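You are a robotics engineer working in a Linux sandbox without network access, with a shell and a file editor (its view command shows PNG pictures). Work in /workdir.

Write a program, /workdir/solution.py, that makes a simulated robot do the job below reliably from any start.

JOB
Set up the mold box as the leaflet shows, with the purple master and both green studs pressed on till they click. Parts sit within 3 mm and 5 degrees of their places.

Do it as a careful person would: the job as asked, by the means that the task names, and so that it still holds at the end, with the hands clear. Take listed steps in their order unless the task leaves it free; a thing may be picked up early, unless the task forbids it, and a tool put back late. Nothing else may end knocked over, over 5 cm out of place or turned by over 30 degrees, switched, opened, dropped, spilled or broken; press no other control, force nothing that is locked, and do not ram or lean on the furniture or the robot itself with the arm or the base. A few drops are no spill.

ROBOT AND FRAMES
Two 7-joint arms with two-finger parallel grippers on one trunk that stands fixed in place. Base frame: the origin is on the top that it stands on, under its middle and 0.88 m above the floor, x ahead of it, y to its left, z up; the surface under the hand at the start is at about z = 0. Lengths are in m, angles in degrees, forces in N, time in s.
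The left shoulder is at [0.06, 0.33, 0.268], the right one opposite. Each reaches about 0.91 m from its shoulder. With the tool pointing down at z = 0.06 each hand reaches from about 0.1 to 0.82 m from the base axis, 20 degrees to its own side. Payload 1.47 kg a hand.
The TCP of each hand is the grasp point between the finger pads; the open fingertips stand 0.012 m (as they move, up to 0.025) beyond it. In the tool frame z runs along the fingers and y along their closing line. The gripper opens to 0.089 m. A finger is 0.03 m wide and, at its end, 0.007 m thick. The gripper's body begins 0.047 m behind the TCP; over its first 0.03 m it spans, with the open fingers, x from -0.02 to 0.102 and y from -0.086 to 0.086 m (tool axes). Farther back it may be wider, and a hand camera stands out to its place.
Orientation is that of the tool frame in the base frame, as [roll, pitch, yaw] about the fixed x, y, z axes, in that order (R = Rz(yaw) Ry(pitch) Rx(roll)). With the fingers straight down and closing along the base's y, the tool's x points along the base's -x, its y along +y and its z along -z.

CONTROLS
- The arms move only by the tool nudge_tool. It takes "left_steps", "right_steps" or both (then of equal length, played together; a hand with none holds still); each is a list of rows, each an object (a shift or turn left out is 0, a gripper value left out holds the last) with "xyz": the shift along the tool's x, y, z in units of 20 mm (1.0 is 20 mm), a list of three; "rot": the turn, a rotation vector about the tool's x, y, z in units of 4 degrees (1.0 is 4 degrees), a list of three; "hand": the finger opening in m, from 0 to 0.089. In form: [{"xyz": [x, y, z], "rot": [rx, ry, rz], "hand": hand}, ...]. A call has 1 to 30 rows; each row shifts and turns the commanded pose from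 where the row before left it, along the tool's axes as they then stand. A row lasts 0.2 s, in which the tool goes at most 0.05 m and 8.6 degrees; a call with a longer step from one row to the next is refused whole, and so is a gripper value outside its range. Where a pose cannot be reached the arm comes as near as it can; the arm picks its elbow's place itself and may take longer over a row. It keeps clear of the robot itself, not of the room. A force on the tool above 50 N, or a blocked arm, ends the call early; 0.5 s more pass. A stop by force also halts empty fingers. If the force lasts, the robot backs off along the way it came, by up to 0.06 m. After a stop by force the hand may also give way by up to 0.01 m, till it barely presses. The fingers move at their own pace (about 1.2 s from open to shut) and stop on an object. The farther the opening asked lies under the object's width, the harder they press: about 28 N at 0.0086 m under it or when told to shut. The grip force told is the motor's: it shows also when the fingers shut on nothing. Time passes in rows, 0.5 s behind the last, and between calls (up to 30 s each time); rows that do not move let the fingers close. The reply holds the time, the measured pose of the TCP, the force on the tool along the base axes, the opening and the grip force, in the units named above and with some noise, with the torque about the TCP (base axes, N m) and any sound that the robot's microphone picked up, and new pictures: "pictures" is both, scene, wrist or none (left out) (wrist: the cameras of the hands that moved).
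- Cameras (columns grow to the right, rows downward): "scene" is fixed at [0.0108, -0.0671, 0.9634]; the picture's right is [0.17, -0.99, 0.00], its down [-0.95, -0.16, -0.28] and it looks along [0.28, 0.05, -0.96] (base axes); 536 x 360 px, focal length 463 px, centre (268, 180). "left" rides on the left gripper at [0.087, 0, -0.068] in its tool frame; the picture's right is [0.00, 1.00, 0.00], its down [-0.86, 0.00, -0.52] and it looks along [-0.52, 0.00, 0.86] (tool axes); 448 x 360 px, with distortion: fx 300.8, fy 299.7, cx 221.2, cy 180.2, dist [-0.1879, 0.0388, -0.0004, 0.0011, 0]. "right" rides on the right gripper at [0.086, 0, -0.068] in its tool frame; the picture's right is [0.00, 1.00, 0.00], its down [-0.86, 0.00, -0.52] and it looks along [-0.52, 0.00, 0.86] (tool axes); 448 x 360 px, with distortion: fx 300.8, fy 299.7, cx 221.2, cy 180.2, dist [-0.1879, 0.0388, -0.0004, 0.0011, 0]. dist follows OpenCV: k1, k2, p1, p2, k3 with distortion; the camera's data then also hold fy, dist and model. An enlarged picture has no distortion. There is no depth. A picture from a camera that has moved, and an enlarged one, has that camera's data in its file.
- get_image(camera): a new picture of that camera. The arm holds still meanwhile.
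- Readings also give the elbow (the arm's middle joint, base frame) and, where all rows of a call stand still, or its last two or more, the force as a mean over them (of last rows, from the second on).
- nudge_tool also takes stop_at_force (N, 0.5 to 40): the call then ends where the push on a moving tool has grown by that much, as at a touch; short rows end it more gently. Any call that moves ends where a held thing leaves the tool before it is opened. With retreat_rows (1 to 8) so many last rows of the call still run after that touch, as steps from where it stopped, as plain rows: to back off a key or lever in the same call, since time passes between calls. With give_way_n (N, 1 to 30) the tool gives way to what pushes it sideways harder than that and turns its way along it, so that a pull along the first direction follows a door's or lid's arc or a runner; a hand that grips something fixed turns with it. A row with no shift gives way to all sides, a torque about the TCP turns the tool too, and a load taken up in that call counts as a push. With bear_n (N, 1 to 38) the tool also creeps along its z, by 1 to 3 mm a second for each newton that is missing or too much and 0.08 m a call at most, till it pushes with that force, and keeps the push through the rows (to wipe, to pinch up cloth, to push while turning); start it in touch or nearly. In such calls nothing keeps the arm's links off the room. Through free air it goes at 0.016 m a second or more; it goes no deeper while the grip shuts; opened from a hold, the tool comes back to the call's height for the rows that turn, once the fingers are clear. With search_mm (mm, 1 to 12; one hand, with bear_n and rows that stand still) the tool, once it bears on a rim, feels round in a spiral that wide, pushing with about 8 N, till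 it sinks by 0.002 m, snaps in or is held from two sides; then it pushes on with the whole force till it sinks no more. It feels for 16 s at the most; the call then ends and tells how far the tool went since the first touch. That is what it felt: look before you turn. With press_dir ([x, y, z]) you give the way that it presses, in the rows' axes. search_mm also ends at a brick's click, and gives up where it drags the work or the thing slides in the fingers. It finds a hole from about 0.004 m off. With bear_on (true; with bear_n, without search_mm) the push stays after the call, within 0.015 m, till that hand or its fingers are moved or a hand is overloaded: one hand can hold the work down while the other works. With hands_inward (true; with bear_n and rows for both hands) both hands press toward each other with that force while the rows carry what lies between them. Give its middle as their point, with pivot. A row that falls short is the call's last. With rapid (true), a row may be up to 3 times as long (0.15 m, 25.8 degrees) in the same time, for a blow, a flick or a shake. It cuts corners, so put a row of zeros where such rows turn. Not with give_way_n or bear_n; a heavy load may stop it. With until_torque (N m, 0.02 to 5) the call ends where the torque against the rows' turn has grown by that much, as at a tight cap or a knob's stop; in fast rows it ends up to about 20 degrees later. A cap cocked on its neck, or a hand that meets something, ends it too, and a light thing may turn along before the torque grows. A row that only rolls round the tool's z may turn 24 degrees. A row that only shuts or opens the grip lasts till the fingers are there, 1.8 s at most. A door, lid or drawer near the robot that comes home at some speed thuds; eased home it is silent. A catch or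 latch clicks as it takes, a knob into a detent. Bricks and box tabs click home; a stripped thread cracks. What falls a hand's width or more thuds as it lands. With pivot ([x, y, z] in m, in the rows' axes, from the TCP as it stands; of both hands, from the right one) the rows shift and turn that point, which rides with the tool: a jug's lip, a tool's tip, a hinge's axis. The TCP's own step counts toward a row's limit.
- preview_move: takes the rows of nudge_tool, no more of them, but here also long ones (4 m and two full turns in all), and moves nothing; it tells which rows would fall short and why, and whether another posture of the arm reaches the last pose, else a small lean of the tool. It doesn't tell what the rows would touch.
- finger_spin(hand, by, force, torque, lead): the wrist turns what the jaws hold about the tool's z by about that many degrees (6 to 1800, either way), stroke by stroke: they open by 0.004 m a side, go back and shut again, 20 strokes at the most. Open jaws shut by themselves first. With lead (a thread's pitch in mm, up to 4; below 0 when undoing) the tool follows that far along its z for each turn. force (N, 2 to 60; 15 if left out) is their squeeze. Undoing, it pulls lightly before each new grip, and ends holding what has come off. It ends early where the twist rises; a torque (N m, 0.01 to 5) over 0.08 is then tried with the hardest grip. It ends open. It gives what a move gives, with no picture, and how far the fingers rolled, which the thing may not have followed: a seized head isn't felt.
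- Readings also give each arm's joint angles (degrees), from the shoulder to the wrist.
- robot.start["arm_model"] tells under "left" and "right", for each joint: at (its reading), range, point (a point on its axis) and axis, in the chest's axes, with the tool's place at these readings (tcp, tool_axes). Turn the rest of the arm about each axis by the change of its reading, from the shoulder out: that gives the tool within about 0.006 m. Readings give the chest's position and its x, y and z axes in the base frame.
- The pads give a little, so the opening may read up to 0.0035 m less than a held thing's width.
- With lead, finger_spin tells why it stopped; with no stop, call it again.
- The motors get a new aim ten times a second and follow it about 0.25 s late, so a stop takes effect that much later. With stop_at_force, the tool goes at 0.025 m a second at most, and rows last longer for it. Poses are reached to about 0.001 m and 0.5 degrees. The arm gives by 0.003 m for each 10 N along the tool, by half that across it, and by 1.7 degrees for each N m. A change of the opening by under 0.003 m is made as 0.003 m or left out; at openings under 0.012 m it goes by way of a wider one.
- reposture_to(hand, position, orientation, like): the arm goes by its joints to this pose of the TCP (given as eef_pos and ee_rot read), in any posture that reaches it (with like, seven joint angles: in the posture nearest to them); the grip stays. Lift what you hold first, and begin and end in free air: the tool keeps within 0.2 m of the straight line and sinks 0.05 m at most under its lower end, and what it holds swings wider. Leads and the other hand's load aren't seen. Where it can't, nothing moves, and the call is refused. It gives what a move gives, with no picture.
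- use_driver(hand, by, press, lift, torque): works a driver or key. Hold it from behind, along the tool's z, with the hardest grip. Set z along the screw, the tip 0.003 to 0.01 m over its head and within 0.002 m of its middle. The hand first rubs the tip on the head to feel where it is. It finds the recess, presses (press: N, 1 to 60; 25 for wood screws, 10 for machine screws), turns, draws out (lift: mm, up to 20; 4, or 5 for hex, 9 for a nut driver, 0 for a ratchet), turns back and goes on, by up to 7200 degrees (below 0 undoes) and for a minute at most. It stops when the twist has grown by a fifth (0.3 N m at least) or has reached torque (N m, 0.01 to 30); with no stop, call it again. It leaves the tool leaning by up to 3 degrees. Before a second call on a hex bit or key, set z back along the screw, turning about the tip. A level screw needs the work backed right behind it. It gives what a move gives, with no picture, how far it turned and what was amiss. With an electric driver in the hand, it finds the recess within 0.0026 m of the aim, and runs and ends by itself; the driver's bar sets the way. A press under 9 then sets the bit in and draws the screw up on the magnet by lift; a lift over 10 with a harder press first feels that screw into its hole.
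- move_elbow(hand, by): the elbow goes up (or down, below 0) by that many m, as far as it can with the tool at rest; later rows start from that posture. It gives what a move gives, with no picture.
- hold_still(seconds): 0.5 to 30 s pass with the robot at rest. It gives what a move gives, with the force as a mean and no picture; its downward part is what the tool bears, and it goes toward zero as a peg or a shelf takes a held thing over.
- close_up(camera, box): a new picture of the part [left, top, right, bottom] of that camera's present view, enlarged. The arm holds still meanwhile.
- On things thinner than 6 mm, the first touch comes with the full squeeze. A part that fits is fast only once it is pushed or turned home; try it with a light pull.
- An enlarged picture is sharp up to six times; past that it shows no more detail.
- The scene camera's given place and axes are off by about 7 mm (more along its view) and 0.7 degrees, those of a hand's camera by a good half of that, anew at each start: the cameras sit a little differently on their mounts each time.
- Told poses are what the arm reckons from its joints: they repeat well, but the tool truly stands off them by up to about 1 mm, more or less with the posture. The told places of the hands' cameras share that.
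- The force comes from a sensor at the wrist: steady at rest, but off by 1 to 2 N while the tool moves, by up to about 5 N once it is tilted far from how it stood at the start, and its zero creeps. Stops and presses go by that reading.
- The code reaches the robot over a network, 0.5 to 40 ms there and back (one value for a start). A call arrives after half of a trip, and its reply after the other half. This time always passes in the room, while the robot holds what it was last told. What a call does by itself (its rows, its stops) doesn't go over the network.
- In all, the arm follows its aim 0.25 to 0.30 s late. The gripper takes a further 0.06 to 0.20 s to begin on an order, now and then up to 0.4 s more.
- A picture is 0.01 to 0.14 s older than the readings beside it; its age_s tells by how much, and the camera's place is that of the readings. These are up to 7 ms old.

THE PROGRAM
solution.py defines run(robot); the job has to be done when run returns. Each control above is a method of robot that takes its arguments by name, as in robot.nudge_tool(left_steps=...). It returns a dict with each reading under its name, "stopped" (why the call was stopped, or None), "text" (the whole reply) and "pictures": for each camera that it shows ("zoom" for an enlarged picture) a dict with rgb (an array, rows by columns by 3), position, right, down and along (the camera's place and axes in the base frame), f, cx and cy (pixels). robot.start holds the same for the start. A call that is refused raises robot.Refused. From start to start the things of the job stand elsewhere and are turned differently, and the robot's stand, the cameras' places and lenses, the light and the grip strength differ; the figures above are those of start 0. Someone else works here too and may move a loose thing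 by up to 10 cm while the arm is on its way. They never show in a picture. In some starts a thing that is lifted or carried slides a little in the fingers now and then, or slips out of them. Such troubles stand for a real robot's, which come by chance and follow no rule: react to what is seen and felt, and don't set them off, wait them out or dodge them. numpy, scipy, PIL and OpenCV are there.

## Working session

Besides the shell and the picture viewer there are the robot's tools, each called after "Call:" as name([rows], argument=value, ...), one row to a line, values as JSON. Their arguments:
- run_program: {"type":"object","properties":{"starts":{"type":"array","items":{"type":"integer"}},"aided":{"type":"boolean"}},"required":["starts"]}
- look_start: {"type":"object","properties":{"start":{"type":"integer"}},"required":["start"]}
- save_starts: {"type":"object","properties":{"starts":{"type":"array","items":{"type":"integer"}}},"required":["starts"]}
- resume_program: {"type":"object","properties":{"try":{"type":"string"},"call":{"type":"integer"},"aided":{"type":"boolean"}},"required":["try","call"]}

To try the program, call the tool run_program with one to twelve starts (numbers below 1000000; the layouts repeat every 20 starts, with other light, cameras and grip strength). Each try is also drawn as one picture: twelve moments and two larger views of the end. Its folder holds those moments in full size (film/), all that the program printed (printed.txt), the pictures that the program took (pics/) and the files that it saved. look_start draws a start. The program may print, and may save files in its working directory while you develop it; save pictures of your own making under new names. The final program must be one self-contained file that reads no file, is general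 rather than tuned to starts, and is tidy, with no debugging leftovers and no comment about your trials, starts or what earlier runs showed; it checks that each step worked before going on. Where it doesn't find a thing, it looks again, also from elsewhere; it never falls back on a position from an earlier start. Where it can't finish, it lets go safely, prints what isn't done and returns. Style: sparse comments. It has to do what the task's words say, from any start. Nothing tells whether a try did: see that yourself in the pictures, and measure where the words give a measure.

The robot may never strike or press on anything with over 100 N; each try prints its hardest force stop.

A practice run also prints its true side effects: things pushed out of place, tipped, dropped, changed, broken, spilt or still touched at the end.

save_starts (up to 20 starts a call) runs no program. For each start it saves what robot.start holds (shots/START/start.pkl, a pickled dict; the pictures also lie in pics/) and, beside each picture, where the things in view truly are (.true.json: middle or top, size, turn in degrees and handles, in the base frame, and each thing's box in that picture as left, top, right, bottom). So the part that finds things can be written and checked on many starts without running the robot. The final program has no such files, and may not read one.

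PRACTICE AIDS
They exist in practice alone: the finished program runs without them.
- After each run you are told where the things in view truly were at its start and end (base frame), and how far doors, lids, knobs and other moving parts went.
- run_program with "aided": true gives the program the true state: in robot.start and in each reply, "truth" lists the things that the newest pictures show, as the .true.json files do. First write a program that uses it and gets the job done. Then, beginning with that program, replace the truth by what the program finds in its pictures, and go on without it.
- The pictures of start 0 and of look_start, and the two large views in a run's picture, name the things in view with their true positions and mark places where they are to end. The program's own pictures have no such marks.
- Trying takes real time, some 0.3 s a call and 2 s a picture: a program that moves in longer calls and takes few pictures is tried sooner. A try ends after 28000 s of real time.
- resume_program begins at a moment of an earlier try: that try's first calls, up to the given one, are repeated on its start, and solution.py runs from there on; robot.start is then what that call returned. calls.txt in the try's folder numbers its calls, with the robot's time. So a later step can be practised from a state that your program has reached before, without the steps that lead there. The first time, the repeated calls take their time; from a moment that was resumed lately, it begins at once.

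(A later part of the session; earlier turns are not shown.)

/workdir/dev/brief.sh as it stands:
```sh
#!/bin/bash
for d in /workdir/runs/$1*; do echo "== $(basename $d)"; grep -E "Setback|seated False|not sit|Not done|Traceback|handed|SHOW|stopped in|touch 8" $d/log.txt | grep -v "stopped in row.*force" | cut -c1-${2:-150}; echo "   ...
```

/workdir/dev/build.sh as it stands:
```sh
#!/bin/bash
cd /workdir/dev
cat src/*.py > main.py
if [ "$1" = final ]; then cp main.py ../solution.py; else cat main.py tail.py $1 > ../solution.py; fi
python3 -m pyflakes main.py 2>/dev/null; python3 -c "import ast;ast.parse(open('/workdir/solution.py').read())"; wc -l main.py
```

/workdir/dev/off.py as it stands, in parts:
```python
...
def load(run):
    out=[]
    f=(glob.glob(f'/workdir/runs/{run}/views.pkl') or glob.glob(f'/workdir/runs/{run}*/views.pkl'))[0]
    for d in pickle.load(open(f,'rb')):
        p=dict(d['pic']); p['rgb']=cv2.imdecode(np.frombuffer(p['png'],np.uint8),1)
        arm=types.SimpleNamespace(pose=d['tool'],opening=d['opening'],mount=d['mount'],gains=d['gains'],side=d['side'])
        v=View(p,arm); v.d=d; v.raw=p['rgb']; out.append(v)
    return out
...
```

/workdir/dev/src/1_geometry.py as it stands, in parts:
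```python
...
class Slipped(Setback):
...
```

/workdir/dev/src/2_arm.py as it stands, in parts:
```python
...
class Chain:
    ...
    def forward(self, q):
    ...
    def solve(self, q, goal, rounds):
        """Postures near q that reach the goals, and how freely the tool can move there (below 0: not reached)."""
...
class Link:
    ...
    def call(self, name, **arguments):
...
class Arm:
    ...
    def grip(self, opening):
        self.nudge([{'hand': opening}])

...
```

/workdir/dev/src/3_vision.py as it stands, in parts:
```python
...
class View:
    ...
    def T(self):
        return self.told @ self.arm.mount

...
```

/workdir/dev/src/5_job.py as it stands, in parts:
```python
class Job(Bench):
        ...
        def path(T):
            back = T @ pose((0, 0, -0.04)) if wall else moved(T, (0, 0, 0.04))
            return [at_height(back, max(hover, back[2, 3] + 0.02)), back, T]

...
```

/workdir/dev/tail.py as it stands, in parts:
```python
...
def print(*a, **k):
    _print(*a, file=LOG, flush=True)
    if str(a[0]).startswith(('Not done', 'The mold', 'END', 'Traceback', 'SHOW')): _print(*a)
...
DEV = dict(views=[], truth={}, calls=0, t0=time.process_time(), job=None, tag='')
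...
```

Call:
run_program(starts=[20,22,25,26,28,31,33,35,36,37], aided=true)

```text
start 20: the program ran to its end; ended at 466 s after 325 calls; force stops 0; side effects: none; picture: runs/023_start20/film.png
truly, at the start (base frame, m): grooved base middle [0.288, 0.028, 0.022], turned -92.0 degrees; blue wall middle [0.261, 0.284, 0.036], turned -2.0 degrees; orange wall middle [0.281, -0.166, 0.036], turned -2.0 degrees; blue wall middle [0.259, 0.224, 0.036], turned -2.0 degrees; orange wall middle [0.279, -0.226, 0.036], turned -2.0 degrees; paperweight master middle [0.179, -0.002, 0.023], turned -149.0 degrees; locating stud middle [0.21, 0.152, 0.016], turned 177.0 degrees; locating stud middle [0.341, -0.079, 0.016], turned -3.0 degrees; paint shaker rubber cup middle [0.453, 0.23, 0.082], slid to -0.0 (shut 0.0, open 0.004); paint shaker middle [0.453, 0.23, 0.035], turned -90.0 degrees; mold box leaflet middle [0.495, -0.06, 0.133], turned -90.0 degrees; ultraviolet lamp middle [0.418, -0.42, 0.048], turned -90.0 degrees; paint shaker cord middle [0.627, 0.167, 0.062]; ultraviolet lamp start button middle [0.368, -0.485, 0.1], slid to -0.0 (shut 0.0, open 0.003); ultraviolet lamp tray middle [0.375, -0.42, 0.019], slid to 0.0 (shut 0.0, open 0.13); mold making board middle [0.273, 0.029, 0.01], turned -92.0 degrees
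truly, at the end (base frame, m): grooved base middle [0.288, 0.028, 0.022], turned -92.0 degrees; blue wall middle [0.329, 0.028, 0.048], turned -92.0 degrees; orange wall middle [0.287, -0.011, 0.048], turned -2.0 degrees; blue wall middle [0.249, 0.03, 0.048], turned 88.0 degrees; orange wall middle [0.29, 0.069, 0.048], turned -1.0 degrees; paperweight master middle [0.288, 0.028, 0.041], turned -149.0 degrees; locating stud middle [0.313, 0.002, 0.036], turned -69.0 degrees; locating stud middle [0.264, 0.055, 0.036], turned -90.0 degrees; ink bottle middle [0.568, -0.35, 0.578], turned -110.0 degrees; ink bottle middle [0.569, -0.304, 0.578], turned -58.0 degrees; ink bottle middle [0.565, -0.397, 0.578], turned -108.0 degrees; ink bottle middle [0.567, -0.252, 0.578], turned -100.0 degrees; ink bottle middle [0.567, -0.445, 0.578], turned -112.0 degrees; ink bottle middle [0.566, -0.493, 0.578], turned -91.0 degrees; resin stirrer head middle [0.396, 0.45, 0.299], slid to 0.0 (shut 0.0, open 0.11)
truly, parts that move: paint shaker rubber cup slides from 0 (shut) to 4 (open) mm: -0 at the start, -0 to -0 on the way, -0 at the end; ultraviolet lamp start button slides from 0 (shut) to 3 (open) mm: -0 at the start, -0 to -0 on the way, -0 at the end; ultraviolet lamp tray slides from 0 (shut) to 130 (open) mm: 0 at the start, 0 to 0 on the way, 0 at the end; resin stirrer paddle turns from 0 (shut) to 360 (open) degrees: 0 at the start, 0 to 0 on the way, 0 at the end; resin stirrer power switch turns from 0 (shut) to 40 (open) degrees: -0 at the start, -0 to -0 on the way, -0 at the end; resin bench first stack first drawer slides from 0 (shut) to 380 (open) mm: 0 at the start, 0 to 0 on the way, 0 at the end; resin stirrer head slides from 0 (shut) to 110 (open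) mm: 0 at the start, 0 to 0 on the way, 0 at the end
The mold box is set up.
END calls 325 views 60 cpu 19

start 22: the program ran to its end; ended at 454 s after 328 calls; force stops 0; side effects: none; picture: runs/023_start22/film.png
truly, at the start (base frame, m): grooved base middle [0.198, -0.1, 0.022], turned -94.0 degrees; blue wall middle [0.265, 0.248, 0.036], turned 0.0 degrees; orange wall middle [0.299, -0.202, 0.036], turned 0.0 degrees; blue wall middle [0.265, 0.188, 0.036], turned 0.0 degrees; orange wall middle [0.299, -0.262, 0.036], turned 0.0 degrees; paperweight master middle [0.209, 0.135, 0.023], turned 123.0 degrees; locating stud middle [0.214, 0.051, 0.016], turned 64.0 degrees; locating stud middle [0.304, -0.134, 0.016], turned 66.0 degrees; ultraviolet lamp start button middle [0.368, -0.485, 0.1], slid to -0.0 (shut 0.0, open 0.003); mold box leaflet middle [0.508, -0.079, 0.133], turned -90.0 degrees; ultraviolet lamp middle [0.418, -0.42, 0.048], turned -90.0 degrees; ultraviolet lamp plug middle [0.673, -0.52, 0.24], turned -90.0 degrees; ultraviolet lamp tray middle [0.375, -0.42, 0.019], slid to 0.0 (shut 0.0, open 0.13); paint shaker rubber cup middle [0.453, 0.23, 0.082], slid to -0.0 (shut 0.0, open 0.004); paint shaker cord middle [0.627, 0.167, 0.062]; ultraviolet lamp cord middle [0.626, -0.497, 0.061]
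truly, at the end (base frame, m): grooved base middle [0.232, -0.101, 0.022], turned -94.0 degrees; blue wall middle [0.272, -0.104, 0.048], turned -95.0 degrees; orange wall middle [0.229, -0.14, 0.048], turned -5.0 degrees; blue wall middle [0.193, -0.098, 0.048], turned -95.0 degrees; orange wall middle [0.236, -0.061, 0.048], turned -4.0 degrees; paperweight master middle [0.232, -0.101, 0.041], turned 78.0 degrees; locating stud middle [0.256, -0.128, 0.036], turned 64.0 degrees; locating stud middle [0.209, -0.073, 0.036], turned 47.0 degrees; ink bottle middle [0.568, -0.35, 0.578], turned -110.0 degrees; ink bottle middle [0.569, -0.303, 0.578], turned -58.0 degrees; ink bottle middle [0.565, -0.397, 0.578], turned -108.0 degrees; ink bottle middle [0.567, -0.252, 0.578], turned -100.0 degrees; ink bottle middle [0.567, -0.445, 0.578], turned -112.0 degrees; ink bottle middle [0.567, -0.493, 0.578], turned -91.0 degrees; resin stirrer head middle [0.396, 0.45, 0.299], slid to 0.0 (shut 0.0, open 0.11)
truly, parts that move: ultraviolet lamp start button slides from 0 (shut) to 3 (open) mm: -0 at the start, -0 to -0 on the way, -0 at the end; ultraviolet lamp tray slides from 0 (shut) to 130 (open) mm: 0 at the start, 0 to 0 on the way, 0 at the end; paint shaker rubber cup slides from 0 (shut) to 4 (open) mm: -0 at the start, -0 to -0 on the way, -0 at the end; resin stirrer power switch turns from 0 (shut) to 40 (open) degrees: -0 at the start, -0 to -0 on the way, -0 at the end; resin stirrer paddle turns from 0 (shut) to 360 (open) degrees: 0 at the start, 0 to 0 on the way, 0 at the end; resin stirrer head slides from 0 (shut) to 110 (open) mm: 0 at the start, 0 to 0 on the way, 0 at the end
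The mold box is set up.
END calls 328 views 62 cpu 18

start 25: the program ran to its end; ended at 535 s after 359 calls; force stops 0; side effects: none; picture: runs/023_start25/film.png
truly, at the start (base frame, m): grooved base middle [0.291, 0.111, 0.022], turned -90.0 degrees; blue wall middle [0.255, 0.366, 0.036], turned 0.0 degrees; orange wall middle [0.291, -0.084, 0.036], turned 0.0 degrees; blue wall middle [0.255, 0.306, 0.036], turned 0.0 degrees; orange wall middle [0.291, -0.144, 0.036], turned 0.0 degrees; paperweight master middle [0.217, -0.022, 0.023], turned 140.0 degrees; locating stud middle [0.334, -0.047, 0.016], turned 105.0 degrees; locating stud middle [0.268, 0.276, 0.016], turned -41.0 degrees; paint shaker rubber cup middle [0.453, 0.33, 0.082], slid to -0.0 (shut 0.0, open 0.004); ultraviolet lamp middle [0.418, -0.32, 0.048], turned -90.0 degrees; mold box leaflet middle [0.512, 0.037, 0.133], turned -89.0 degrees; ultraviolet lamp start button middle [0.368, -0.385, 0.1], slid to -0.0 (shut 0.0, open 0.003); paint shaker middle [0.453, 0.33, 0.035], turned -90.0 degrees; ultraviolet lamp tray middle [0.375, -0.32, 0.019], slid to 0.0 (shut 0.0, open 0.13); paint shaker cord middle [0.627, 0.267, 0.062]; mold making board middle [0.276, 0.111, 0.01], turned -90.0 degrees
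truly, at the end (base frame, m): grooved base middle [0.291, 0.111, 0.022], turned -90.0 degrees; blue wall middle [0.331, 0.111, 0.048], turned -89.0 degrees; orange wall middle [0.291, 0.071, 0.048], turned 0.0 degrees; blue wall middle [0.251, 0.111, 0.048], turned 91.0 degrees; orange wall middle [0.29, 0.151, 0.048], turned 0.0 degrees; paperweight master middle [0.291, 0.111, 0.041], turned 154.0 degrees; locating stud middle [0.265, 0.136, 0.036], turned -65.0 degrees; locating stud middle [0.316, 0.085, 0.036], turned 137.0 degrees; ink bottle middle [0.567, -0.345, 0.578], turned -112.0 degrees; ink bottle middle [0.565, -0.297, 0.578], turned -108.0 degrees; ink bottle middle [0.566, -0.393, 0.578], turned -91.0 degrees; ink bottle middle [0.568, -0.25, 0.578], turned -110.0 degrees; ink bottle middle [0.569, -0.204, 0.578], turned -58.0 degrees; ink bottle middle [0.567, -0.152, 0.578], turned -100.0 degrees
truly, parts that move: paint shaker rubber cup slides from 0 (shut) to 4 (open) mm: -0 at the start, -0 to -0 on the way, -0 at the end; ultraviolet lamp start button slides from 0 (shut) to 3 (open) mm: -0 at the start, -0 to -0 on the way, -0 at the end; ultraviolet lamp tray slides from 0 (shut) to 130 (open) mm: 0 at the start, 0 to 0 on the way, 0 at the end; resin stirrer power switch turns from 0 (shut) to 40 (open) degrees: -0 at the start, -0 to -0 on the way, -0 at the end; resin stirrer paddle turns from 0 (shut) to 360 (open) degrees: 0 at the start, 0 to 0 on the way, 0 at the end
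The mold box is set up.
END calls 359 views 65 cpu 25

start 26: the program ran to its end; ended at 476 s after 339 calls; force stops 0; side effects: none; picture: runs/023_start26/film.png
truly, at the start (base frame, m): grooved base middle [0.28, 0.032, 0.022], turned 2.0 degrees; blue wall middle [0.253, 0.257, 0.036], turned -1.0 degrees; orange wall middle [0.283, -0.193, 0.036], turned -1.0 degrees; blue wall middle [0.253, 0.197, 0.036], turned -1.0 degrees; orange wall middle [0.282, -0.253, 0.036], turned -1.0 degrees; paperweight master middle [0.323, -0.118, 0.023], turned 147.0 degrees; locating stud middle [0.358, 0.178, 0.016], turned 147.0 degrees; locating stud middle [0.291, 0.17, 0.016], turned -81.0 degrees; paint shaker rubber cup middle [0.453, 0.23, 0.082], slid to -0.0 (shut 0.0, open 0.004); paint shaker plug middle [0.673, 0.15, 0.24], turned -90.0 degrees; paint shaker middle [0.453, 0.23, 0.035], turned -90.0 degrees; paint shaker cord middle [0.627, 0.167, 0.062]; resin stirrer head middle [0.396, 0.45, 0.299], slid to 0.0 (shut 0.0, open 0.11); mold box leaflet middle [0.509, -0.081, 0.133], turned -91.0 degrees; resin stirrer paddle middle [0.348, 0.45, 0.184], turned to 0.0 degrees (shut 0.0, open 360.0); resin stirrer power switch middle [0.399, 0.398, 0.035], turned to -0.0 degrees (shut 0.0, open 40.0)
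truly, at the end (base frame, m): grooved base middle [0.28, 0.033, 0.022], turned 2.0 degrees; blue wall middle [0.281, -0.007, 0.048], turned 2.0 degrees; orange wall middle [0.241, 0.032, 0.048], turned 92.0 degrees; blue wall middle [0.279, 0.073, 0.048], turned 2.0 degrees; orange wall middle [0.32, 0.035, 0.048], turned 92.0 degrees; paperweight master middle [0.28, 0.033, 0.041], turned 176.0 degrees; locating stud middle [0.256, 0.006, 0.036], turned -107.0 degrees; locating stud middle [0.305, 0.059, 0.036], turned -90.0 degrees; ink bottle middle [0.568, -0.35, 0.578], turned -110.0 degrees; ink bottle middle [0.569, -0.304, 0.578], turned -58.0 degrees; ink bottle middle [0.565, -0.397, 0.578], turned -108.0 degrees; ink bottle middle [0.567, -0.252, 0.578], turned -100.0 degrees; ink bottle middle [0.567, -0.445, 0.578], turned -112.0 degrees; ink bottle middle [0.566, -0.493, 0.578], turned -91.0 degrees; resin stirrer head middle [0.396, 0.45, 0.299], slid to 0.0 (shut 0.0, open 0.11)
truly, parts that move: paint shaker rubber cup slides from 0 (shut) to 4 (open) mm: -0 at the start, -0 to -0 on the way, -0 at the end; resin stirrer head slides from 0 (shut) to 110 (open) mm: 0 at the start, 0 to 0 on the way, 0 at the end; resin stirrer paddle turns from 0 (shut) to 360 (open) degrees: 0 at the start, 0 to 0 on the way, 0 at the end; resin stirrer power switch turns from 0 (shut) to 40 (open) degrees: -0 at the start, -0 to -0 on the way, -0 at the end; ultraviolet lamp tray slides from 0 (shut) to 130 (open) mm: 0 at the start, 0 to 0 on the way, 0 at the end; ultraviolet lamp start button slides from 0 (shut) to 3 (open) mm: -0 at the start, -0 to -0 on the way, -0 at the end; resin bench first stack first drawer slides from 0 (shut) to 380 (open) mm: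 0 at the start, 0 to 0 on the way, 0 at the end
The mold box is set up.
END calls 339 views 65 cpu 19

start 28: the program ran to its end; ended at 489 s after 345 calls; force stops 0; side effects: none; picture: runs/023_start28/film.png
truly, at the start (base frame, m): grooved base middle [0.296, 0.041, 0.022], turned -90.0 degrees; blue wall middle [0.26, 0.296, 0.036], turned 0.0 degrees; orange wall middle [0.297, -0.154, 0.036], turned 0.0 degrees; blue wall middle [0.26, 0.236, 0.036], turned 0.0 degrees; orange wall middle [0.297, -0.214, 0.036], turned 0.0 degrees; paperweight master middle [0.172, 0.171, 0.02], turned 29.0 degrees; locating stud middle [0.154, 0.099, 0.007], turned -122.0 degrees; locating stud middle [0.352, -0.06, 0.016], turned -61.0 degrees; ultraviolet lamp middle [0.418, -0.37, 0.048], turned -90.0 degrees; ultraviolet lamp start button middle [0.368, -0.435, 0.1], slid to -0.0 (shut 0.0, open 0.003); mold box leaflet middle [0.507, -0.023, 0.133], turned -90.0 degrees; ultraviolet lamp tray middle [0.375, -0.37, 0.019], slid to 0.0 (shut 0.0, open 0.13); paint shaker plug middle [0.673, 0.2, 0.24], turned -90.0 degrees; paint shaker rubber cup middle [0.453, 0.28, 0.082], slid to -0.0 (shut 0.0, open 0.004); mold making board middle [0.281, 0.041, 0.01], turned -90.0 degrees; paint shaker middle [0.453, 0.28, 0.035], turned -90.0 degrees
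truly, at the end (base frame, m): grooved base middle [0.297, 0.042, 0.022], turned -90.0 degrees; blue wall middle [0.337, 0.042, 0.048], turned -90.0 degrees; orange wall middle [0.298, 0.002, 0.048], turned 0.0 degrees; blue wall middle [0.257, 0.041, 0.048], turned -90.0 degrees; orange wall middle [0.297, 0.082, 0.048], turned 1.0 degrees; paperweight master middle [0.297, 0.042, 0.041], turned -4.0 degrees; locating stud middle [0.322, 0.017, 0.036], turned 13.0 degrees; locating stud middle [0.271, 0.067, 0.036], turned -70.0 degrees; ink bottle middle [0.565, -0.347, 0.578], turned -108.0 degrees; ink bottle middle [0.568, -0.3, 0.578], turned -110.0 degrees; ink bottle middle [0.567, -0.395, 0.578], turned -112.0 degrees; ink bottle middle [0.569, -0.254, 0.578], turned -58.0 degrees; ink bottle middle [0.566, -0.443, 0.578], turned -91.0 degrees; ink bottle middle [0.567, -0.202, 0.578], turned -100.0 degrees; resin stirrer head middle [0.396, 0.5, 0.299], slid to 0.0 (shut 0.0, open 0.11)
truly, parts that move: ultraviolet lamp start button slides from 0 (shut) to 3 (open) mm: -0 at the start, -0 to -0 on the way, -0 at the end; ultraviolet lamp tray slides from 0 (shut) to 130 (open) mm: 0 at the start, 0 to 0 on the way, 0 at the end; paint shaker rubber cup slides from 0 (shut) to 4 (open) mm: -0 at the start, -0 to -0 on the way, -0 at the end; resin stirrer head slides from 0 (shut) to 110 (open) mm: 0 at the start, 0 to 0 on the way, 0 at the end; resin stirrer paddle turns from 0 (shut) to 360 (open) degrees: 0 at the start, 0 to 0 on the way, 0 at the end; resin stirrer power switch turns from 0 (shut) to 40 (open) degrees: -0 at the start, -0 to -0 on the way, -0 at the end
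The mold box is set up.
END calls 345 views 63 cpu 20

start 31: the program ran to its end; ended at 478 s after 317 calls; force stops 0; side effects: none; picture: runs/023_start31/film.png
truly, at the start (base frame, m): grooved base middle [0.302, 0.001, 0.022], turned -4.0 degrees; blue wall middle [0.26, 0.351, 0.036], turned -2.0 degrees; orange wall middle [0.276, -0.1, 0.036], turned -2.0 degrees; blue wall middle [0.258, 0.291, 0.036], turned -2.0 degrees; orange wall middle [0.274, -0.16, 0.036], turned -2.0 degrees; paperweight master middle [0.191, -0.01, 0.023], turned 98.0 degrees; locating stud middle [0.344, 0.182, 0.016], turned 112.0 degrees; locating stud middle [0.181, 0.074, 0.016], turned 75.0 degrees; mold box leaflet middle [0.498, 0.026, 0.133], turned -89.0 degrees; paint shaker plug middle [0.673, 0.25, 0.24], turned -90.0 degrees; paint shaker rubber cup middle [0.453, 0.33, 0.082], slid to -0.0 (shut 0.0, open 0.004); mold making board middle [0.27, 0.096, 0.01], turned -92.0 degrees; ultraviolet lamp middle [0.418, -0.32, 0.048], turned -90.0 degrees; ultraviolet lamp start button middle [0.368, -0.385, 0.1], slid to -0.0 (shut 0.0, open 0.003); ultraviolet lamp tray middle [0.375, -0.32, 0.019], slid to 0.0 (shut 0.0, open 0.13); paint shaker middle [0.453, 0.33, 0.035], turned -90.0 degrees
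truly, at the end (base frame, m): grooved base middle [0.298, 0.0, 0.022], turned -5.0 degrees; blue wall middle [0.302, 0.04, 0.048], turned -5.0 degrees; orange wall middle [0.338, -0.003, 0.048], turned -95.0 degrees; blue wall middle [0.296, -0.04, 0.048], turned -5.0 degrees; orange wall middle [0.258, 0.003, 0.048], turned 86.0 degrees; paperweight master middle [0.298, 0.0, 0.041], turned 112.0 degrees; locating stud middle [0.326, 0.023, 0.036], turned 91.0 degrees; locating stud middle [0.271, -0.023, 0.036], turned 90.0 degrees; ink bottle middle [0.567, -0.345, 0.578], turned -112.0 degrees; ink bottle middle [0.565, -0.297, 0.578], turned -108.0 degrees; ink bottle middle [0.566, -0.393, 0.578], turned -91.0 degrees; ink bottle middle [0.568, -0.25, 0.578], turned -110.0 degrees; ink bottle middle [0.569, -0.204, 0.578], turned -58.0 degrees; ink bottle middle [0.567, -0.152, 0.578], turned -100.0 degrees
truly, parts that move: paint shaker rubber cup slides from 0 (shut) to 4 (open) mm: -0 at the start, -0 to -0 on the way, -0 at the end; ultraviolet lamp start button slides from 0 (shut) to 3 (open) mm: -0 at the start, -0 to -0 on the way, -0 at the end; ultraviolet lamp tray slides from 0 (shut) to 130 (open) mm: 0 at the start, 0 to 0 on the way, 0 at the end; resin stirrer power switch turns from 0 (shut) to 40 (open) degrees: -0 at the start, -0 to -0 on the way, -0 at the end; resin stirrer paddle turns from 0 (shut) to 360 (open) degrees: 0 at the start, 0 to 0 on the way, 0 at the end
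The mold box is set up.
END calls 317 views 59 cpu 16

start 33: the program ran to its end; ended at 438 s after 320 calls; force stops 0; side effects: none; picture: runs/023_start33/film.png
truly, at the start (base frame, m): grooved base middle [0.178, 0.125, 0.022], turned 11.0 degrees; blue wall middle [0.232, 0.32, 0.036], turned 3.0 degrees; orange wall middle [0.287, -0.128, 0.036], turned 3.0 degrees; blue wall middle [0.234, 0.26, 0.036], turned 3.0 degrees; orange wall middle [0.29, -0.188, 0.036], turned 3.0 degrees; paperweight master middle [0.199, 0.006, 0.023], turned -37.0 degrees; locating stud middle [0.305, 0.172, 0.016], turned -117.0 degrees; locating stud middle [0.176, -0.135, 0.016], turned 108.0 degrees; paint shaker rubber cup middle [0.453, 0.28, 0.082], slid to -0.0 (shut 0.0, open 0.004); resin stirrer head middle [0.396, 0.5, 0.299], slid to 0.0 (shut 0.0, open 0.11); paint shaker plug middle [0.673, 0.2, 0.24], turned -90.0 degrees; paint shaker middle [0.453, 0.28, 0.035], turned -90.0 degrees; mold box leaflet middle [0.519, -0.02, 0.133], turned -87.0 degrees; resin stirrer paddle middle [0.348, 0.5, 0.184], turned to 0.0 degrees (shut 0.0, open 360.0); resin stirrer plug middle [0.673, 0.4, 0.24], turned -90.0 degrees; paint shaker cord middle [0.627, 0.217, 0.062]
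truly, at the end (base frame, m): grooved base middle [0.212, 0.127, 0.022], turned 15.0 degrees; blue wall middle [0.222, 0.089, 0.048], turned 15.0 degrees; orange wall middle [0.173, 0.117, 0.048], turned 105.0 degrees; blue wall middle [0.202, 0.166, 0.048], turned 15.0 degrees; orange wall middle [0.25, 0.138, 0.048], turned 105.0 degrees; paperweight master middle [0.212, 0.127, 0.041], turned -8.0 degrees; locating stud middle [0.23, 0.158, 0.036], turned -67.0 degrees; locating stud middle [0.194, 0.096, 0.036], turned -67.0 degrees; ink bottle middle [0.565, -0.347, 0.578], turned -108.0 degrees; ink bottle middle [0.568, -0.3, 0.578], turned -110.0 degrees; ink bottle middle [0.567, -0.395, 0.578], turned -112.0 degrees; ink bottle middle [0.569, -0.254, 0.578], turned -58.0 degrees; ink bottle middle [0.566, -0.443, 0.578], turned -91.0 degrees; ink bottle middle [0.567, -0.202, 0.578], turned -100.0 degrees; resin stirrer head middle [0.396, 0.5, 0.299], slid to 0.0 (shut 0.0, open 0.11)
truly, parts that move: paint shaker rubber cup slides from 0 (shut) to 4 (open) mm: -0 at the start, -0 to -0 on the way, -0 at the end; resin stirrer head slides from 0 (shut) to 110 (open) mm: 0 at the start, 0 to 0 on the way, 0 at the end; resin stirrer paddle turns from 0 (shut) to 360 (open) degrees: 0 at the start, 0 to 0 on the way, 0 at the end; resin stirrer power switch turns from 0 (shut) to 40 (open) degrees: -0 at the start, -0 to -0 on the way, -0 at the end; ultraviolet lamp tray slides from 0 (shut) to 130 (open) mm: 0 at the start, 0 to 0 on the way, 0 at the end; resin bench first stack first drawer slides from 0 (shut) to 380 (open) mm: 0 at the start, 0 to 0 on the way, 0 at the end; ultraviolet lamp start button slides from 0 (shut) to 3 (open) mm: -0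 at the start, -0 to -0 on the way, -0 at the end; resin bench first stack second drawer slides from 0 (shut) to 380 (open) mm: 0 at the start, 0 to 0 on the way, 0 at the end
The mold box is set up.
END calls 320 views 59 cpu 15

start 35: the program ran to its end; ended at 479 s after 330 calls; force stops 0; side effects: none; picture: runs/023_start35/film.png
truly, at the start (base frame, m): grooved base middle [0.238, -0.059, 0.022], turned 91.0 degrees; blue wall middle [0.26, 0.305, 0.036], turned -1.0 degrees; orange wall middle [0.285, -0.146, 0.036], turned -1.0 degrees; blue wall middle [0.259, 0.245, 0.036], turned -1.0 degrees; orange wall middle [0.284, -0.206, 0.036], turned -1.0 degrees; paperweight master middle [0.179, 0.075, 0.023], turned -129.0 degrees; locating stud middle [0.356, -0.071, 0.016], turned 30.0 degrees; ultraviolet lamp start button middle [0.368, -0.435, 0.1], slid to -0.0 (shut 0.0, open 0.003); ultraviolet lamp middle [0.418, -0.37, 0.048], turned -90.0 degrees; ultraviolet lamp plug middle [0.673, -0.47, 0.24], turned -90.0 degrees; mold box leaflet middle [0.52, -0.013, 0.133], turned -88.0 degrees; ultraviolet lamp tray middle [0.375, -0.37, 0.019], slid to 0.0 (shut 0.0, open 0.13); paint shaker plug middle [0.673, 0.2, 0.24], turned -90.0 degrees; ultraviolet lamp cord middle [0.626, -0.447, 0.061]; felt wiping block middle [0.523, -0.57, 0.017], turned -90.0 degrees; paint shaker rubber cup middle [0.453, 0.28, 0.082], slid to -0.0 (shut 0.0, open 0.004)
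truly, at the end (base frame, m): grooved base middle [0.238, -0.059, 0.022], turned 90.0 degrees; blue wall middle [0.278, -0.059, 0.048], turned -90.0 degrees; orange wall middle [0.238, -0.099, 0.048], turned 0.0 degrees; blue wall middle [0.198, -0.059, 0.048], turned -90.0 degrees; orange wall middle [0.238, -0.019, 0.048], turned 0.0 degrees; paperweight master middle [0.238, -0.059, 0.041], turned -131.0 degrees; locating stud middle [0.212, -0.034, 0.036], turned 48.0 degrees; locating stud middle [0.264, -0.085, 0.036], turned 69.0 degrees; ink bottle middle [0.565, -0.347, 0.578], turned -108.0 degrees; ink bottle middle [0.568, -0.3, 0.578], turned -110.0 degrees; ink bottle middle [0.567, -0.395, 0.578], turned -112.0 degrees; ink bottle middle [0.569, -0.253, 0.578], turned -58.0 degrees; ink bottle middle [0.567, -0.443, 0.578], turned -91.0 degrees; ink bottle middle [0.567, -0.202, 0.578], turned -100.0 degrees; resin stirrer head middle [0.396, 0.5, 0.299], slid to 0.0 (shut 0.0, open 0.11)
truly, parts that move: ultraviolet lamp start button slides from 0 (shut) to 3 (open) mm: -0 at the start, -0 to -0 on the way, -0 at the end; ultraviolet lamp tray slides from 0 (shut) to 130 (open) mm: 0 at the start, 0 to 0 on the way, 0 at the end; paint shaker rubber cup slides from 0 (shut) to 4 (open) mm: -0 at the start, -0 to -0 on the way, -0 at the end; resin stirrer head slides from 0 (shut) to 110 (open) mm: 0 at the start, 0 to 0 on the way, 0 at the end; resin stirrer paddle turns from 0 (shut) to 360 (open) degrees: 0 at the start, 0 to 0 on the way, 0 at the end; resin stirrer power switch turns from 0 (shut) to 40 (open) degrees: -0 at the start, -0 to -0 on the way, -0 at the end; resin bench first stack first drawer slides from 0 (shut) to 380 (open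) mm: 0 at the start, 0 to 0 on the way, 0 at the end; resin bench first stack second drawer slides from 0 (shut) to 380 (open) mm: 0 at the start, 0 to 0 on the way, 0 at the end
The mold box is set up.
END calls 330 views 60 cpu 18

start 36: the program ran to its end; ended at 547 s after 374 calls; force stops 0; side effects: none; picture: runs/023_start36/film.png
truly, at the start (base frame, m): grooved base middle [0.168, 0.1, 0.022], turned -86.0 degrees; blue wall middle [0.215, 0.345, 0.036], turned 0.0 degrees; orange wall middle [0.249, -0.105, 0.036], turned 0.0 degrees; blue wall middle [0.215, 0.285, 0.036], turned 0.0 degrees; orange wall middle [0.249, -0.165, 0.036], turned 0.0 degrees; paperweight master middle [0.257, -0.03, 0.023], turned 97.0 degrees; locating stud middle [0.269, 0.23, 0.016], turned -63.0 degrees; locating stud middle [0.229, 0.39, 0.007], turned 168.0 degrees; paint shaker plug middle [0.623, 0.25, 0.24], turned -90.0 degrees; paint shaker rubber cup middle [0.403, 0.33, 0.082], slid to -0.0 (shut 0.0, open 0.004); mold box leaflet middle [0.46, 0.041, 0.133], turned -90.0 degrees; paint shaker middle [0.403, 0.33, 0.035], turned -90.0 degrees; resin stirrer plug middle [0.623, 0.45, 0.24], turned -90.0 degrees; paint shaker cord middle [0.577, 0.267, 0.062]; resin stirrer head middle [0.346, 0.55, 0.299], slid to 0.0 (shut 0.0, open 0.11); ultraviolet lamp middle [0.368, -0.32, 0.048], turned -90.0 degrees
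truly, at the end (base frame, m): grooved base middle [0.183, 0.1, 0.022], turned -85.0 degrees; blue wall middle [0.223, 0.103, 0.048], turned 95.0 degrees; orange wall middle [0.187, 0.06, 0.048], turned 4.0 degrees; blue wall middle [0.143, 0.097, 0.048], turned -85.0 degrees; orange wall middle [0.18, 0.14, 0.048], turned 5.0 degrees; paperweight master middle [0.183, 0.1, 0.041], turned 126.0 degrees; locating stud middle [0.155, 0.123, 0.036], turned -42.0 degrees; locating stud middle [0.21, 0.077, 0.036], turned -102.0 degrees; ink bottle middle [0.517, -0.345, 0.578], turned -112.0 degrees; ink bottle middle [0.515, -0.297, 0.578], turned -108.0 degrees; ink bottle middle [0.517, -0.393, 0.578], turned -91.0 degrees; ink bottle middle [0.518, -0.25, 0.578], turned -110.0 degrees; ink bottle middle [0.519, -0.203, 0.578], turned -58.0 degrees; ink bottle middle [0.517, -0.152, 0.578], turned -100.0 degrees
truly, parts that move: paint shaker rubber cup slides from 0 (shut) to 4 (open) mm: -0 at the start, -0 to -0 on the way, -0 at the end; resin stirrer head slides from 0 (shut) to 110 (open) mm: 0 at the start, 0 to 0 on the way, 0 at the end; resin stirrer paddle turns from 0 (shut) to 360 (open) degrees: 0 at the start, 0 to 0 on the way, 0 at the end; ultraviolet lamp start button slides from 0 (shut) to 3 (open) mm: -0 at the start, -0 to -0 on the way, -0 at the end; ultraviolet lamp tray slides from 0 (shut) to 130 (open) mm: 0 at the start, 0 to 0 on the way, 0 at the end; resin stirrer power switch turns from 0 (shut) to 40 (open) degrees: -0 at the start, -0 to -0 on the way, -0 at the end
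The mold box is set up.
END calls 374 views 62 cpu 23

start 37: the program ran to its end; ended at 505 s after 334 calls; force stops 0; side effects: none; picture: runs/023_start37/film.png
truly, at the start (base frame, m): grooved base middle [0.274, 0.112, 0.022], turned -92.0 degrees; blue wall middle [0.248, 0.368, 0.036], turned -2.0 degrees; orange wall middle [0.266, -0.083, 0.036], turned -2.0 degrees; blue wall middle [0.246, 0.308, 0.036], turned -2.0 degrees; orange wall middle [0.264, -0.143, 0.036], turned -2.0 degrees; paperweight master middle [0.314, -0.045, 0.023], turned 6.0 degrees; locating stud middle [0.292, 0.001, 0.016], turned -25.0 degrees; paint shaker rubber cup middle [0.453, 0.33, 0.082], slid to -0.0 (shut 0.0, open 0.004); resin stirrer head middle [0.397, 0.55, 0.299], slid to 0.0 (shut 0.0, open 0.11); paint shaker plug middle [0.673, 0.25, 0.24], turned -90.0 degrees; mold box leaflet middle [0.525, 0.045, 0.133], turned -89.0 degrees; paint shaker middle [0.453, 0.33, 0.035], turned -90.0 degrees; resin stirrer plug middle [0.673, 0.45, 0.24], turned -90.0 degrees; ultraviolet lamp middle [0.418, -0.32, 0.048], turned -90.0 degrees; paint shaker cord middle [0.627, 0.267, 0.062]; mold making board middle [0.259, 0.113, 0.01], turned -92.0 degrees
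truly, at the end (base frame, m): grooved base middle [0.274, 0.112, 0.022], turned -92.0 degrees; blue wall middle [0.314, 0.111, 0.048], turned -92.0 degrees; orange wall middle [0.273, 0.072, 0.048], turned -2.0 degrees; blue wall middle [0.234, 0.114, 0.048], turned 88.0 degrees; orange wall middle [0.275, 0.153, 0.048], turned -2.0 degrees; paperweight master middle [0.274, 0.112, 0.041], turned 22.0 degrees; locating stud middle [0.299, 0.086, 0.036], turned -75.0 degrees; locating stud middle [0.25, 0.139, 0.036], turned -88.0 degrees; ink bottle middle [0.567, -0.345, 0.578], turned -112.0 degrees; ink bottle middle [0.565, -0.297, 0.578], turned -108.0 degrees; ink bottle middle [0.566, -0.393, 0.578], turned -91.0 degrees; ink bottle middle [0.568, -0.25, 0.578], turned -110.0 degrees; ink bottle middle [0.569, -0.204, 0.578], turned -58.0 degrees; ink bottle middle [0.567, -0.152, 0.578], turned -100.0 degrees
truly, parts that move: paint shaker rubber cup slides from 0 (shut) to 4 (open) mm: -0 at the start, -0 to -0 on the way, -0 at the end; resin stirrer head slides from 0 (shut) to 110 (open) mm: 0 at the start, 0 to 0 on the way, 0 at the end; resin stirrer power switch turns from 0 (shut) to 40 (open) degrees: -0 at the start, -0 to -0 on the way, -0 at the end; ultraviolet lamp tray slides from 0 (shut) to 130 (open) mm: 0 at the start, 0 to 0 on the way, 0 at the end; resin bench first stack first drawer slides from 0 (shut) to 380 (open) mm: 0 at the start, 0 to 0 on the way, 0 at the end; ultraviolet lamp start button slides from 0 (shut) to 3 (open) mm: -0 at the start, -0 to -0 on the way, -0 at the end; resin stirrer paddle turns from 0 (shut) to 360 (open) degrees: 0 at the start, 0 to 0 on the way, 0 at the end; resin bench first stack second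 drawer slides from 0 (shut) to 380 (open) mm: 0 at the start, 0 to 0 on the way, 0 at the end
The mold box is set up.
END calls 334 views 57 cpu 17
```

```bash
cd /workdir/dev; cp -r src src_023; ./brief.sh 023 130; grep -h "leant\|first touch" ../runs/023*/log.txt | cut -c1-130; cat > endcheck.py <<'EOF'
import sys,glob,pickle,numpy as np,os
for d in sorted(glob.glob('/workdir/runs/%s*'%sys.argv[1])):
    f=d+'/views.pkl'
    if not os.path.exists(f): continue
    tr=pickle.load(open(f,'rb'))[-1]['truth']
    b=[t for t in tr if t['name']=='grooved base'][0]; a=np.radians(b['yaw']); R=np.array([[np.cos(a),np.sin(a)],[-np.sin(a),np.cos(a)]])
    out=[]
    for t in tr:
        if t['name'] in('blue wall','orange wall','locating stud','paperweight master'):
            p=R@(np.array(t['centre'][:2])-b['centre'][:2])*1000
            w={'b':(0,40,48),'o':(40,0,48),'l':(25,25,36),'p':(0,0,41)}[t['name'][0]]
            out.append('%s%.1f/%d'%(t['name'][0],np.linalg.norm(np.r_[np.abs(p),t['centre'][2]*1000]-w),t['tilt']))
    print(os.path.basename(d),' '.join(out))
EOF
python3 endcheck.py 023
```

```text
== 023_start20
      #196 nudge_tool ['the right tool went since the first touch: [-0.0002, -0.0003, -0.0008]', 'heard: snap', 'stopped in row 3 
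   refused 0 picks 10 wall-touches 5
== 023_start22
   refused 0 picks 10 wall-touches 4
== 023_start25
      #131 nudge_tool ['the left tool went since the first touch: [-0.0004, 0.0008, -0.006]', 'heard: snap', 'stopped in row 3 (le
Setback: the stud is not where it was
Setback: the stud slipped out of the fingers
      #212 nudge_tool ['stopped in row 9 (right hand): the held thing left the tool; the commanded pose is now the measured one']
Setback: the blue wall slipped out of the fingers
   refused 0 picks 9 wall-touches 4
== 023_start26
Setback: the fingers missed the master
Setback: the master is not where it was
      #217 nudge_tool ['the left tool went since the first touch: [-0.0005, 0.0001, -0.0054]', 'heard: snap', 'stopped in row 3 (l
   refused 0 picks 10 wall-touches 4
== 023_start28
   refused 0 picks 11 wall-touches 4
== 023_start31
      #74 nudge_tool ['the left tool went since the first touch: [-0.001, 0.0008, -0.0056]', 'stopped in row 3 (left hand): it san
      #125 nudge_tool ['the left tool went since the first touch: [-0.0053, 0.0007, -0.0048]', 'stopped in row 3 (left hand): it s
      #177 nudge_tool ['the left tool went since the first touch: [-0.0004, 0.0013, -0.0061]', 'heard: snap', 'stopped in row 3 (l
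  seated False drift 0.0 [1] orange [0.2585 0.0033 0.0472] tilt 0 az -95 | err [ 0.5  0.3 -0.8] true [0.258, 0.003, 0.048] yaw 86 
   refused 0 picks 9 wall-touches 4
== 023_start33
      #86 nudge_tool ['the left tool went since the first touch: [-0.0009, -0.0001, -0.0051]', 'stopped in row 3 (left hand): it s
      #191 nudge_tool ['the left tool went since the first touch: [-0.0008, 0.0002, -0.0055]', 'heard: snap', 'stopped in row 3 (l
   refused 0 picks 9 wall-touches 4
== 023_start35
      #196 nudge_tool ['the right tool went since the first touch: [-0.0002, -0.001, -0.0055]', 'heard: snap', 'stopped in row 3 (
   refused 0 picks 10 wall-touches 4
== 023_start36
      #141 nudge_tool ['the left tool went since the first touch: [-0.0006, 0.001, -0.0059]', 'heard: snap', 'stopped in row 3 (le
   refused 0 picks 10 wall-touches 4
== 023_start37
      #128 nudge_tool ['the left tool went since the first touch: [-0.0003, 0.0013, -0.0061]', 'heard: snap', 'stopped in row 3 (l
   refused 0 picks 9 wall-touches 4
      #196 nudge_tool ['the right tool went since the first touch: [-0.0002, -0.0003, -0.0008]', 'heard: snap', 'stopped in row 3 
      #131 nudge_tool ['the left tool went since the first touch: [-0.0004, 0.0008, -0.006]', 'heard: snap', 'stopped in row 3 (le
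      #217 nudge_tool ['the left tool went since the first touch: [-0.0005, 0.0001, -0.0054]', 'heard: snap', 'stopped in row 3 (l
      #74 nudge_tool ['the left tool went since the first touch: [-0.001, 0.0008, -0.0056]', 'stopped in row 3 (left hand): it san
      #125 nudge_tool ['the left tool went since the first touch: [-0.0053, 0.0007, -0.0048]', 'stopped in row 3 (left hand): it s
      #177 nudge_tool ['the left tool went since the first touch: [-0.0004, 0.0013, -0.0061]', 'heard: snap', 'stopped in row 3 (l
      #86 nudge_tool ['the left tool went since the first touch: [-0.0009, -0.0001, -0.0051]', 'stopped in row 3 (left hand): it s
      #191 nudge_tool ['the left tool went since the first touch: [-0.0008, 0.0002, -0.0055]', 'heard: snap', 'stopped in row 3 (l
      #196 nudge_tool ['the right tool went since the first touch: [-0.0002, -0.001, -0.0055]', 'heard: snap', 'stopped in row 3 (
      #141 nudge_tool ['the left tool went since the first touch: [-0.0006, 0.001, -0.0059]', 'heard: snap', 'stopped in row 3 (le
      #128 nudge_tool ['the left tool went since the first touch: [-0.0003, 0.0013, -0.0061]', 'heard: snap', 'stopped in row 3 (l
023_start20 b1.7/0 o1.1/0 b1.1/0 o1.2/0 p0.0/0 l0.9/0 l1.1/0
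023_start22 b0.2/0 o0.9/0 b0.9/0 o1.2/0 p0.0/0 l0.9/0 l1.3/0
023_start25 b0.0/0 o0.0/0 b0.0/0 o1.0/0 p0.0/0 l1.0/0 l1.0/0
023_start26 b0.4/0 o1.1/0 b0.4/0 o0.6/0 p0.0/0 l1.1/0 l0.9/0
023_start28 b0.0/0 o1.0/0 b1.0/0 o0.0/0 p0.0/0 l0.0/0 l1.0/0
023_start31 b0.5/0 o0.5/0 b1.5/0 o0.5/0 p0.0/0 l1.0/0 l0.3/0
023_start33 b0.7/0 o0.5/0 b0.5/0 o0.9/0 p0.0/0 l0.5/0 l0.5/0
023_start35 b0.0/0 o0.0/0 b0.0/0 o0.0/0 p0.0/0 l1.0/0 l1.4/0
023_start36 b0.5/0 o0.5/0 b0.5/0 o0.5/0 p0.0/0 l1.0/0 l0.3/0
023_start37 b0.4/0 o0.4/0 b0.6/0 o1.1/0 p0.0/0 l0.9/0 l1.1/0
```

```bash
cd /workdir/dev; cat > x_drop.py <<'EOF'

DROP = dict(rng=None, left=None)
def _drop(arm):
    kind = arm.held.kind; DROP['left'][kind] -= 1
    print('SHOW drop', kind, (arm.pose @ arm.in_hand)[:3, 3].round(3), '#%d' % DEV['calls'])
    arm.link.call('nudge_tool', **{arm.side + '_steps': [{'hand': min(0.089, arm.opening + 0.012)}, {}, {}]})
    arm.grip(0)
    part, arm.held = arm.held, None
    raise Slipped(arm, part)
_travel = Arm.travel
def travel(self, goal, solids, T=None):
    if DROP['rng'] is None:
        DROP['rng'] = np.random.default_rng(int(abs(self.link.robot.start['pictures']['scene']['position'][0]) * 1e6) + SEED)
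        DROP['left'] = dict(DROPS)
    rng = DROP['rng']
    if self.held and DROP['left'][self.held.kind] > 0 and not self.other.held and 'hover_over_base' in [f.name for f in traceback.extract_stack()] and rng.random() < 0.6:
        f = rng.choice([rng.uniform(0.1, 0.9), rng.uniform(0.1, 0.9), 1.0])
        q = self.joints + f * (goal - self.joints)
        P = self.chain.forward(q[None])[2]; P[0, 2, 3] = max(P[0, 2, 3], min(self.aim[2, 3], T[2, 3]))
        _travel(self, self.chain.solve(q[None], P, 8)[0][0], solids)
        _drop(self)
    return _travel(self, goal, solids, T)
Arm.travel = travel
SEED, DROPS = 0, dict(master=0, stud=0, blue=1, orange=1)
EOF
./build.sh x_drop.py
```

```text
1619 main.py
```

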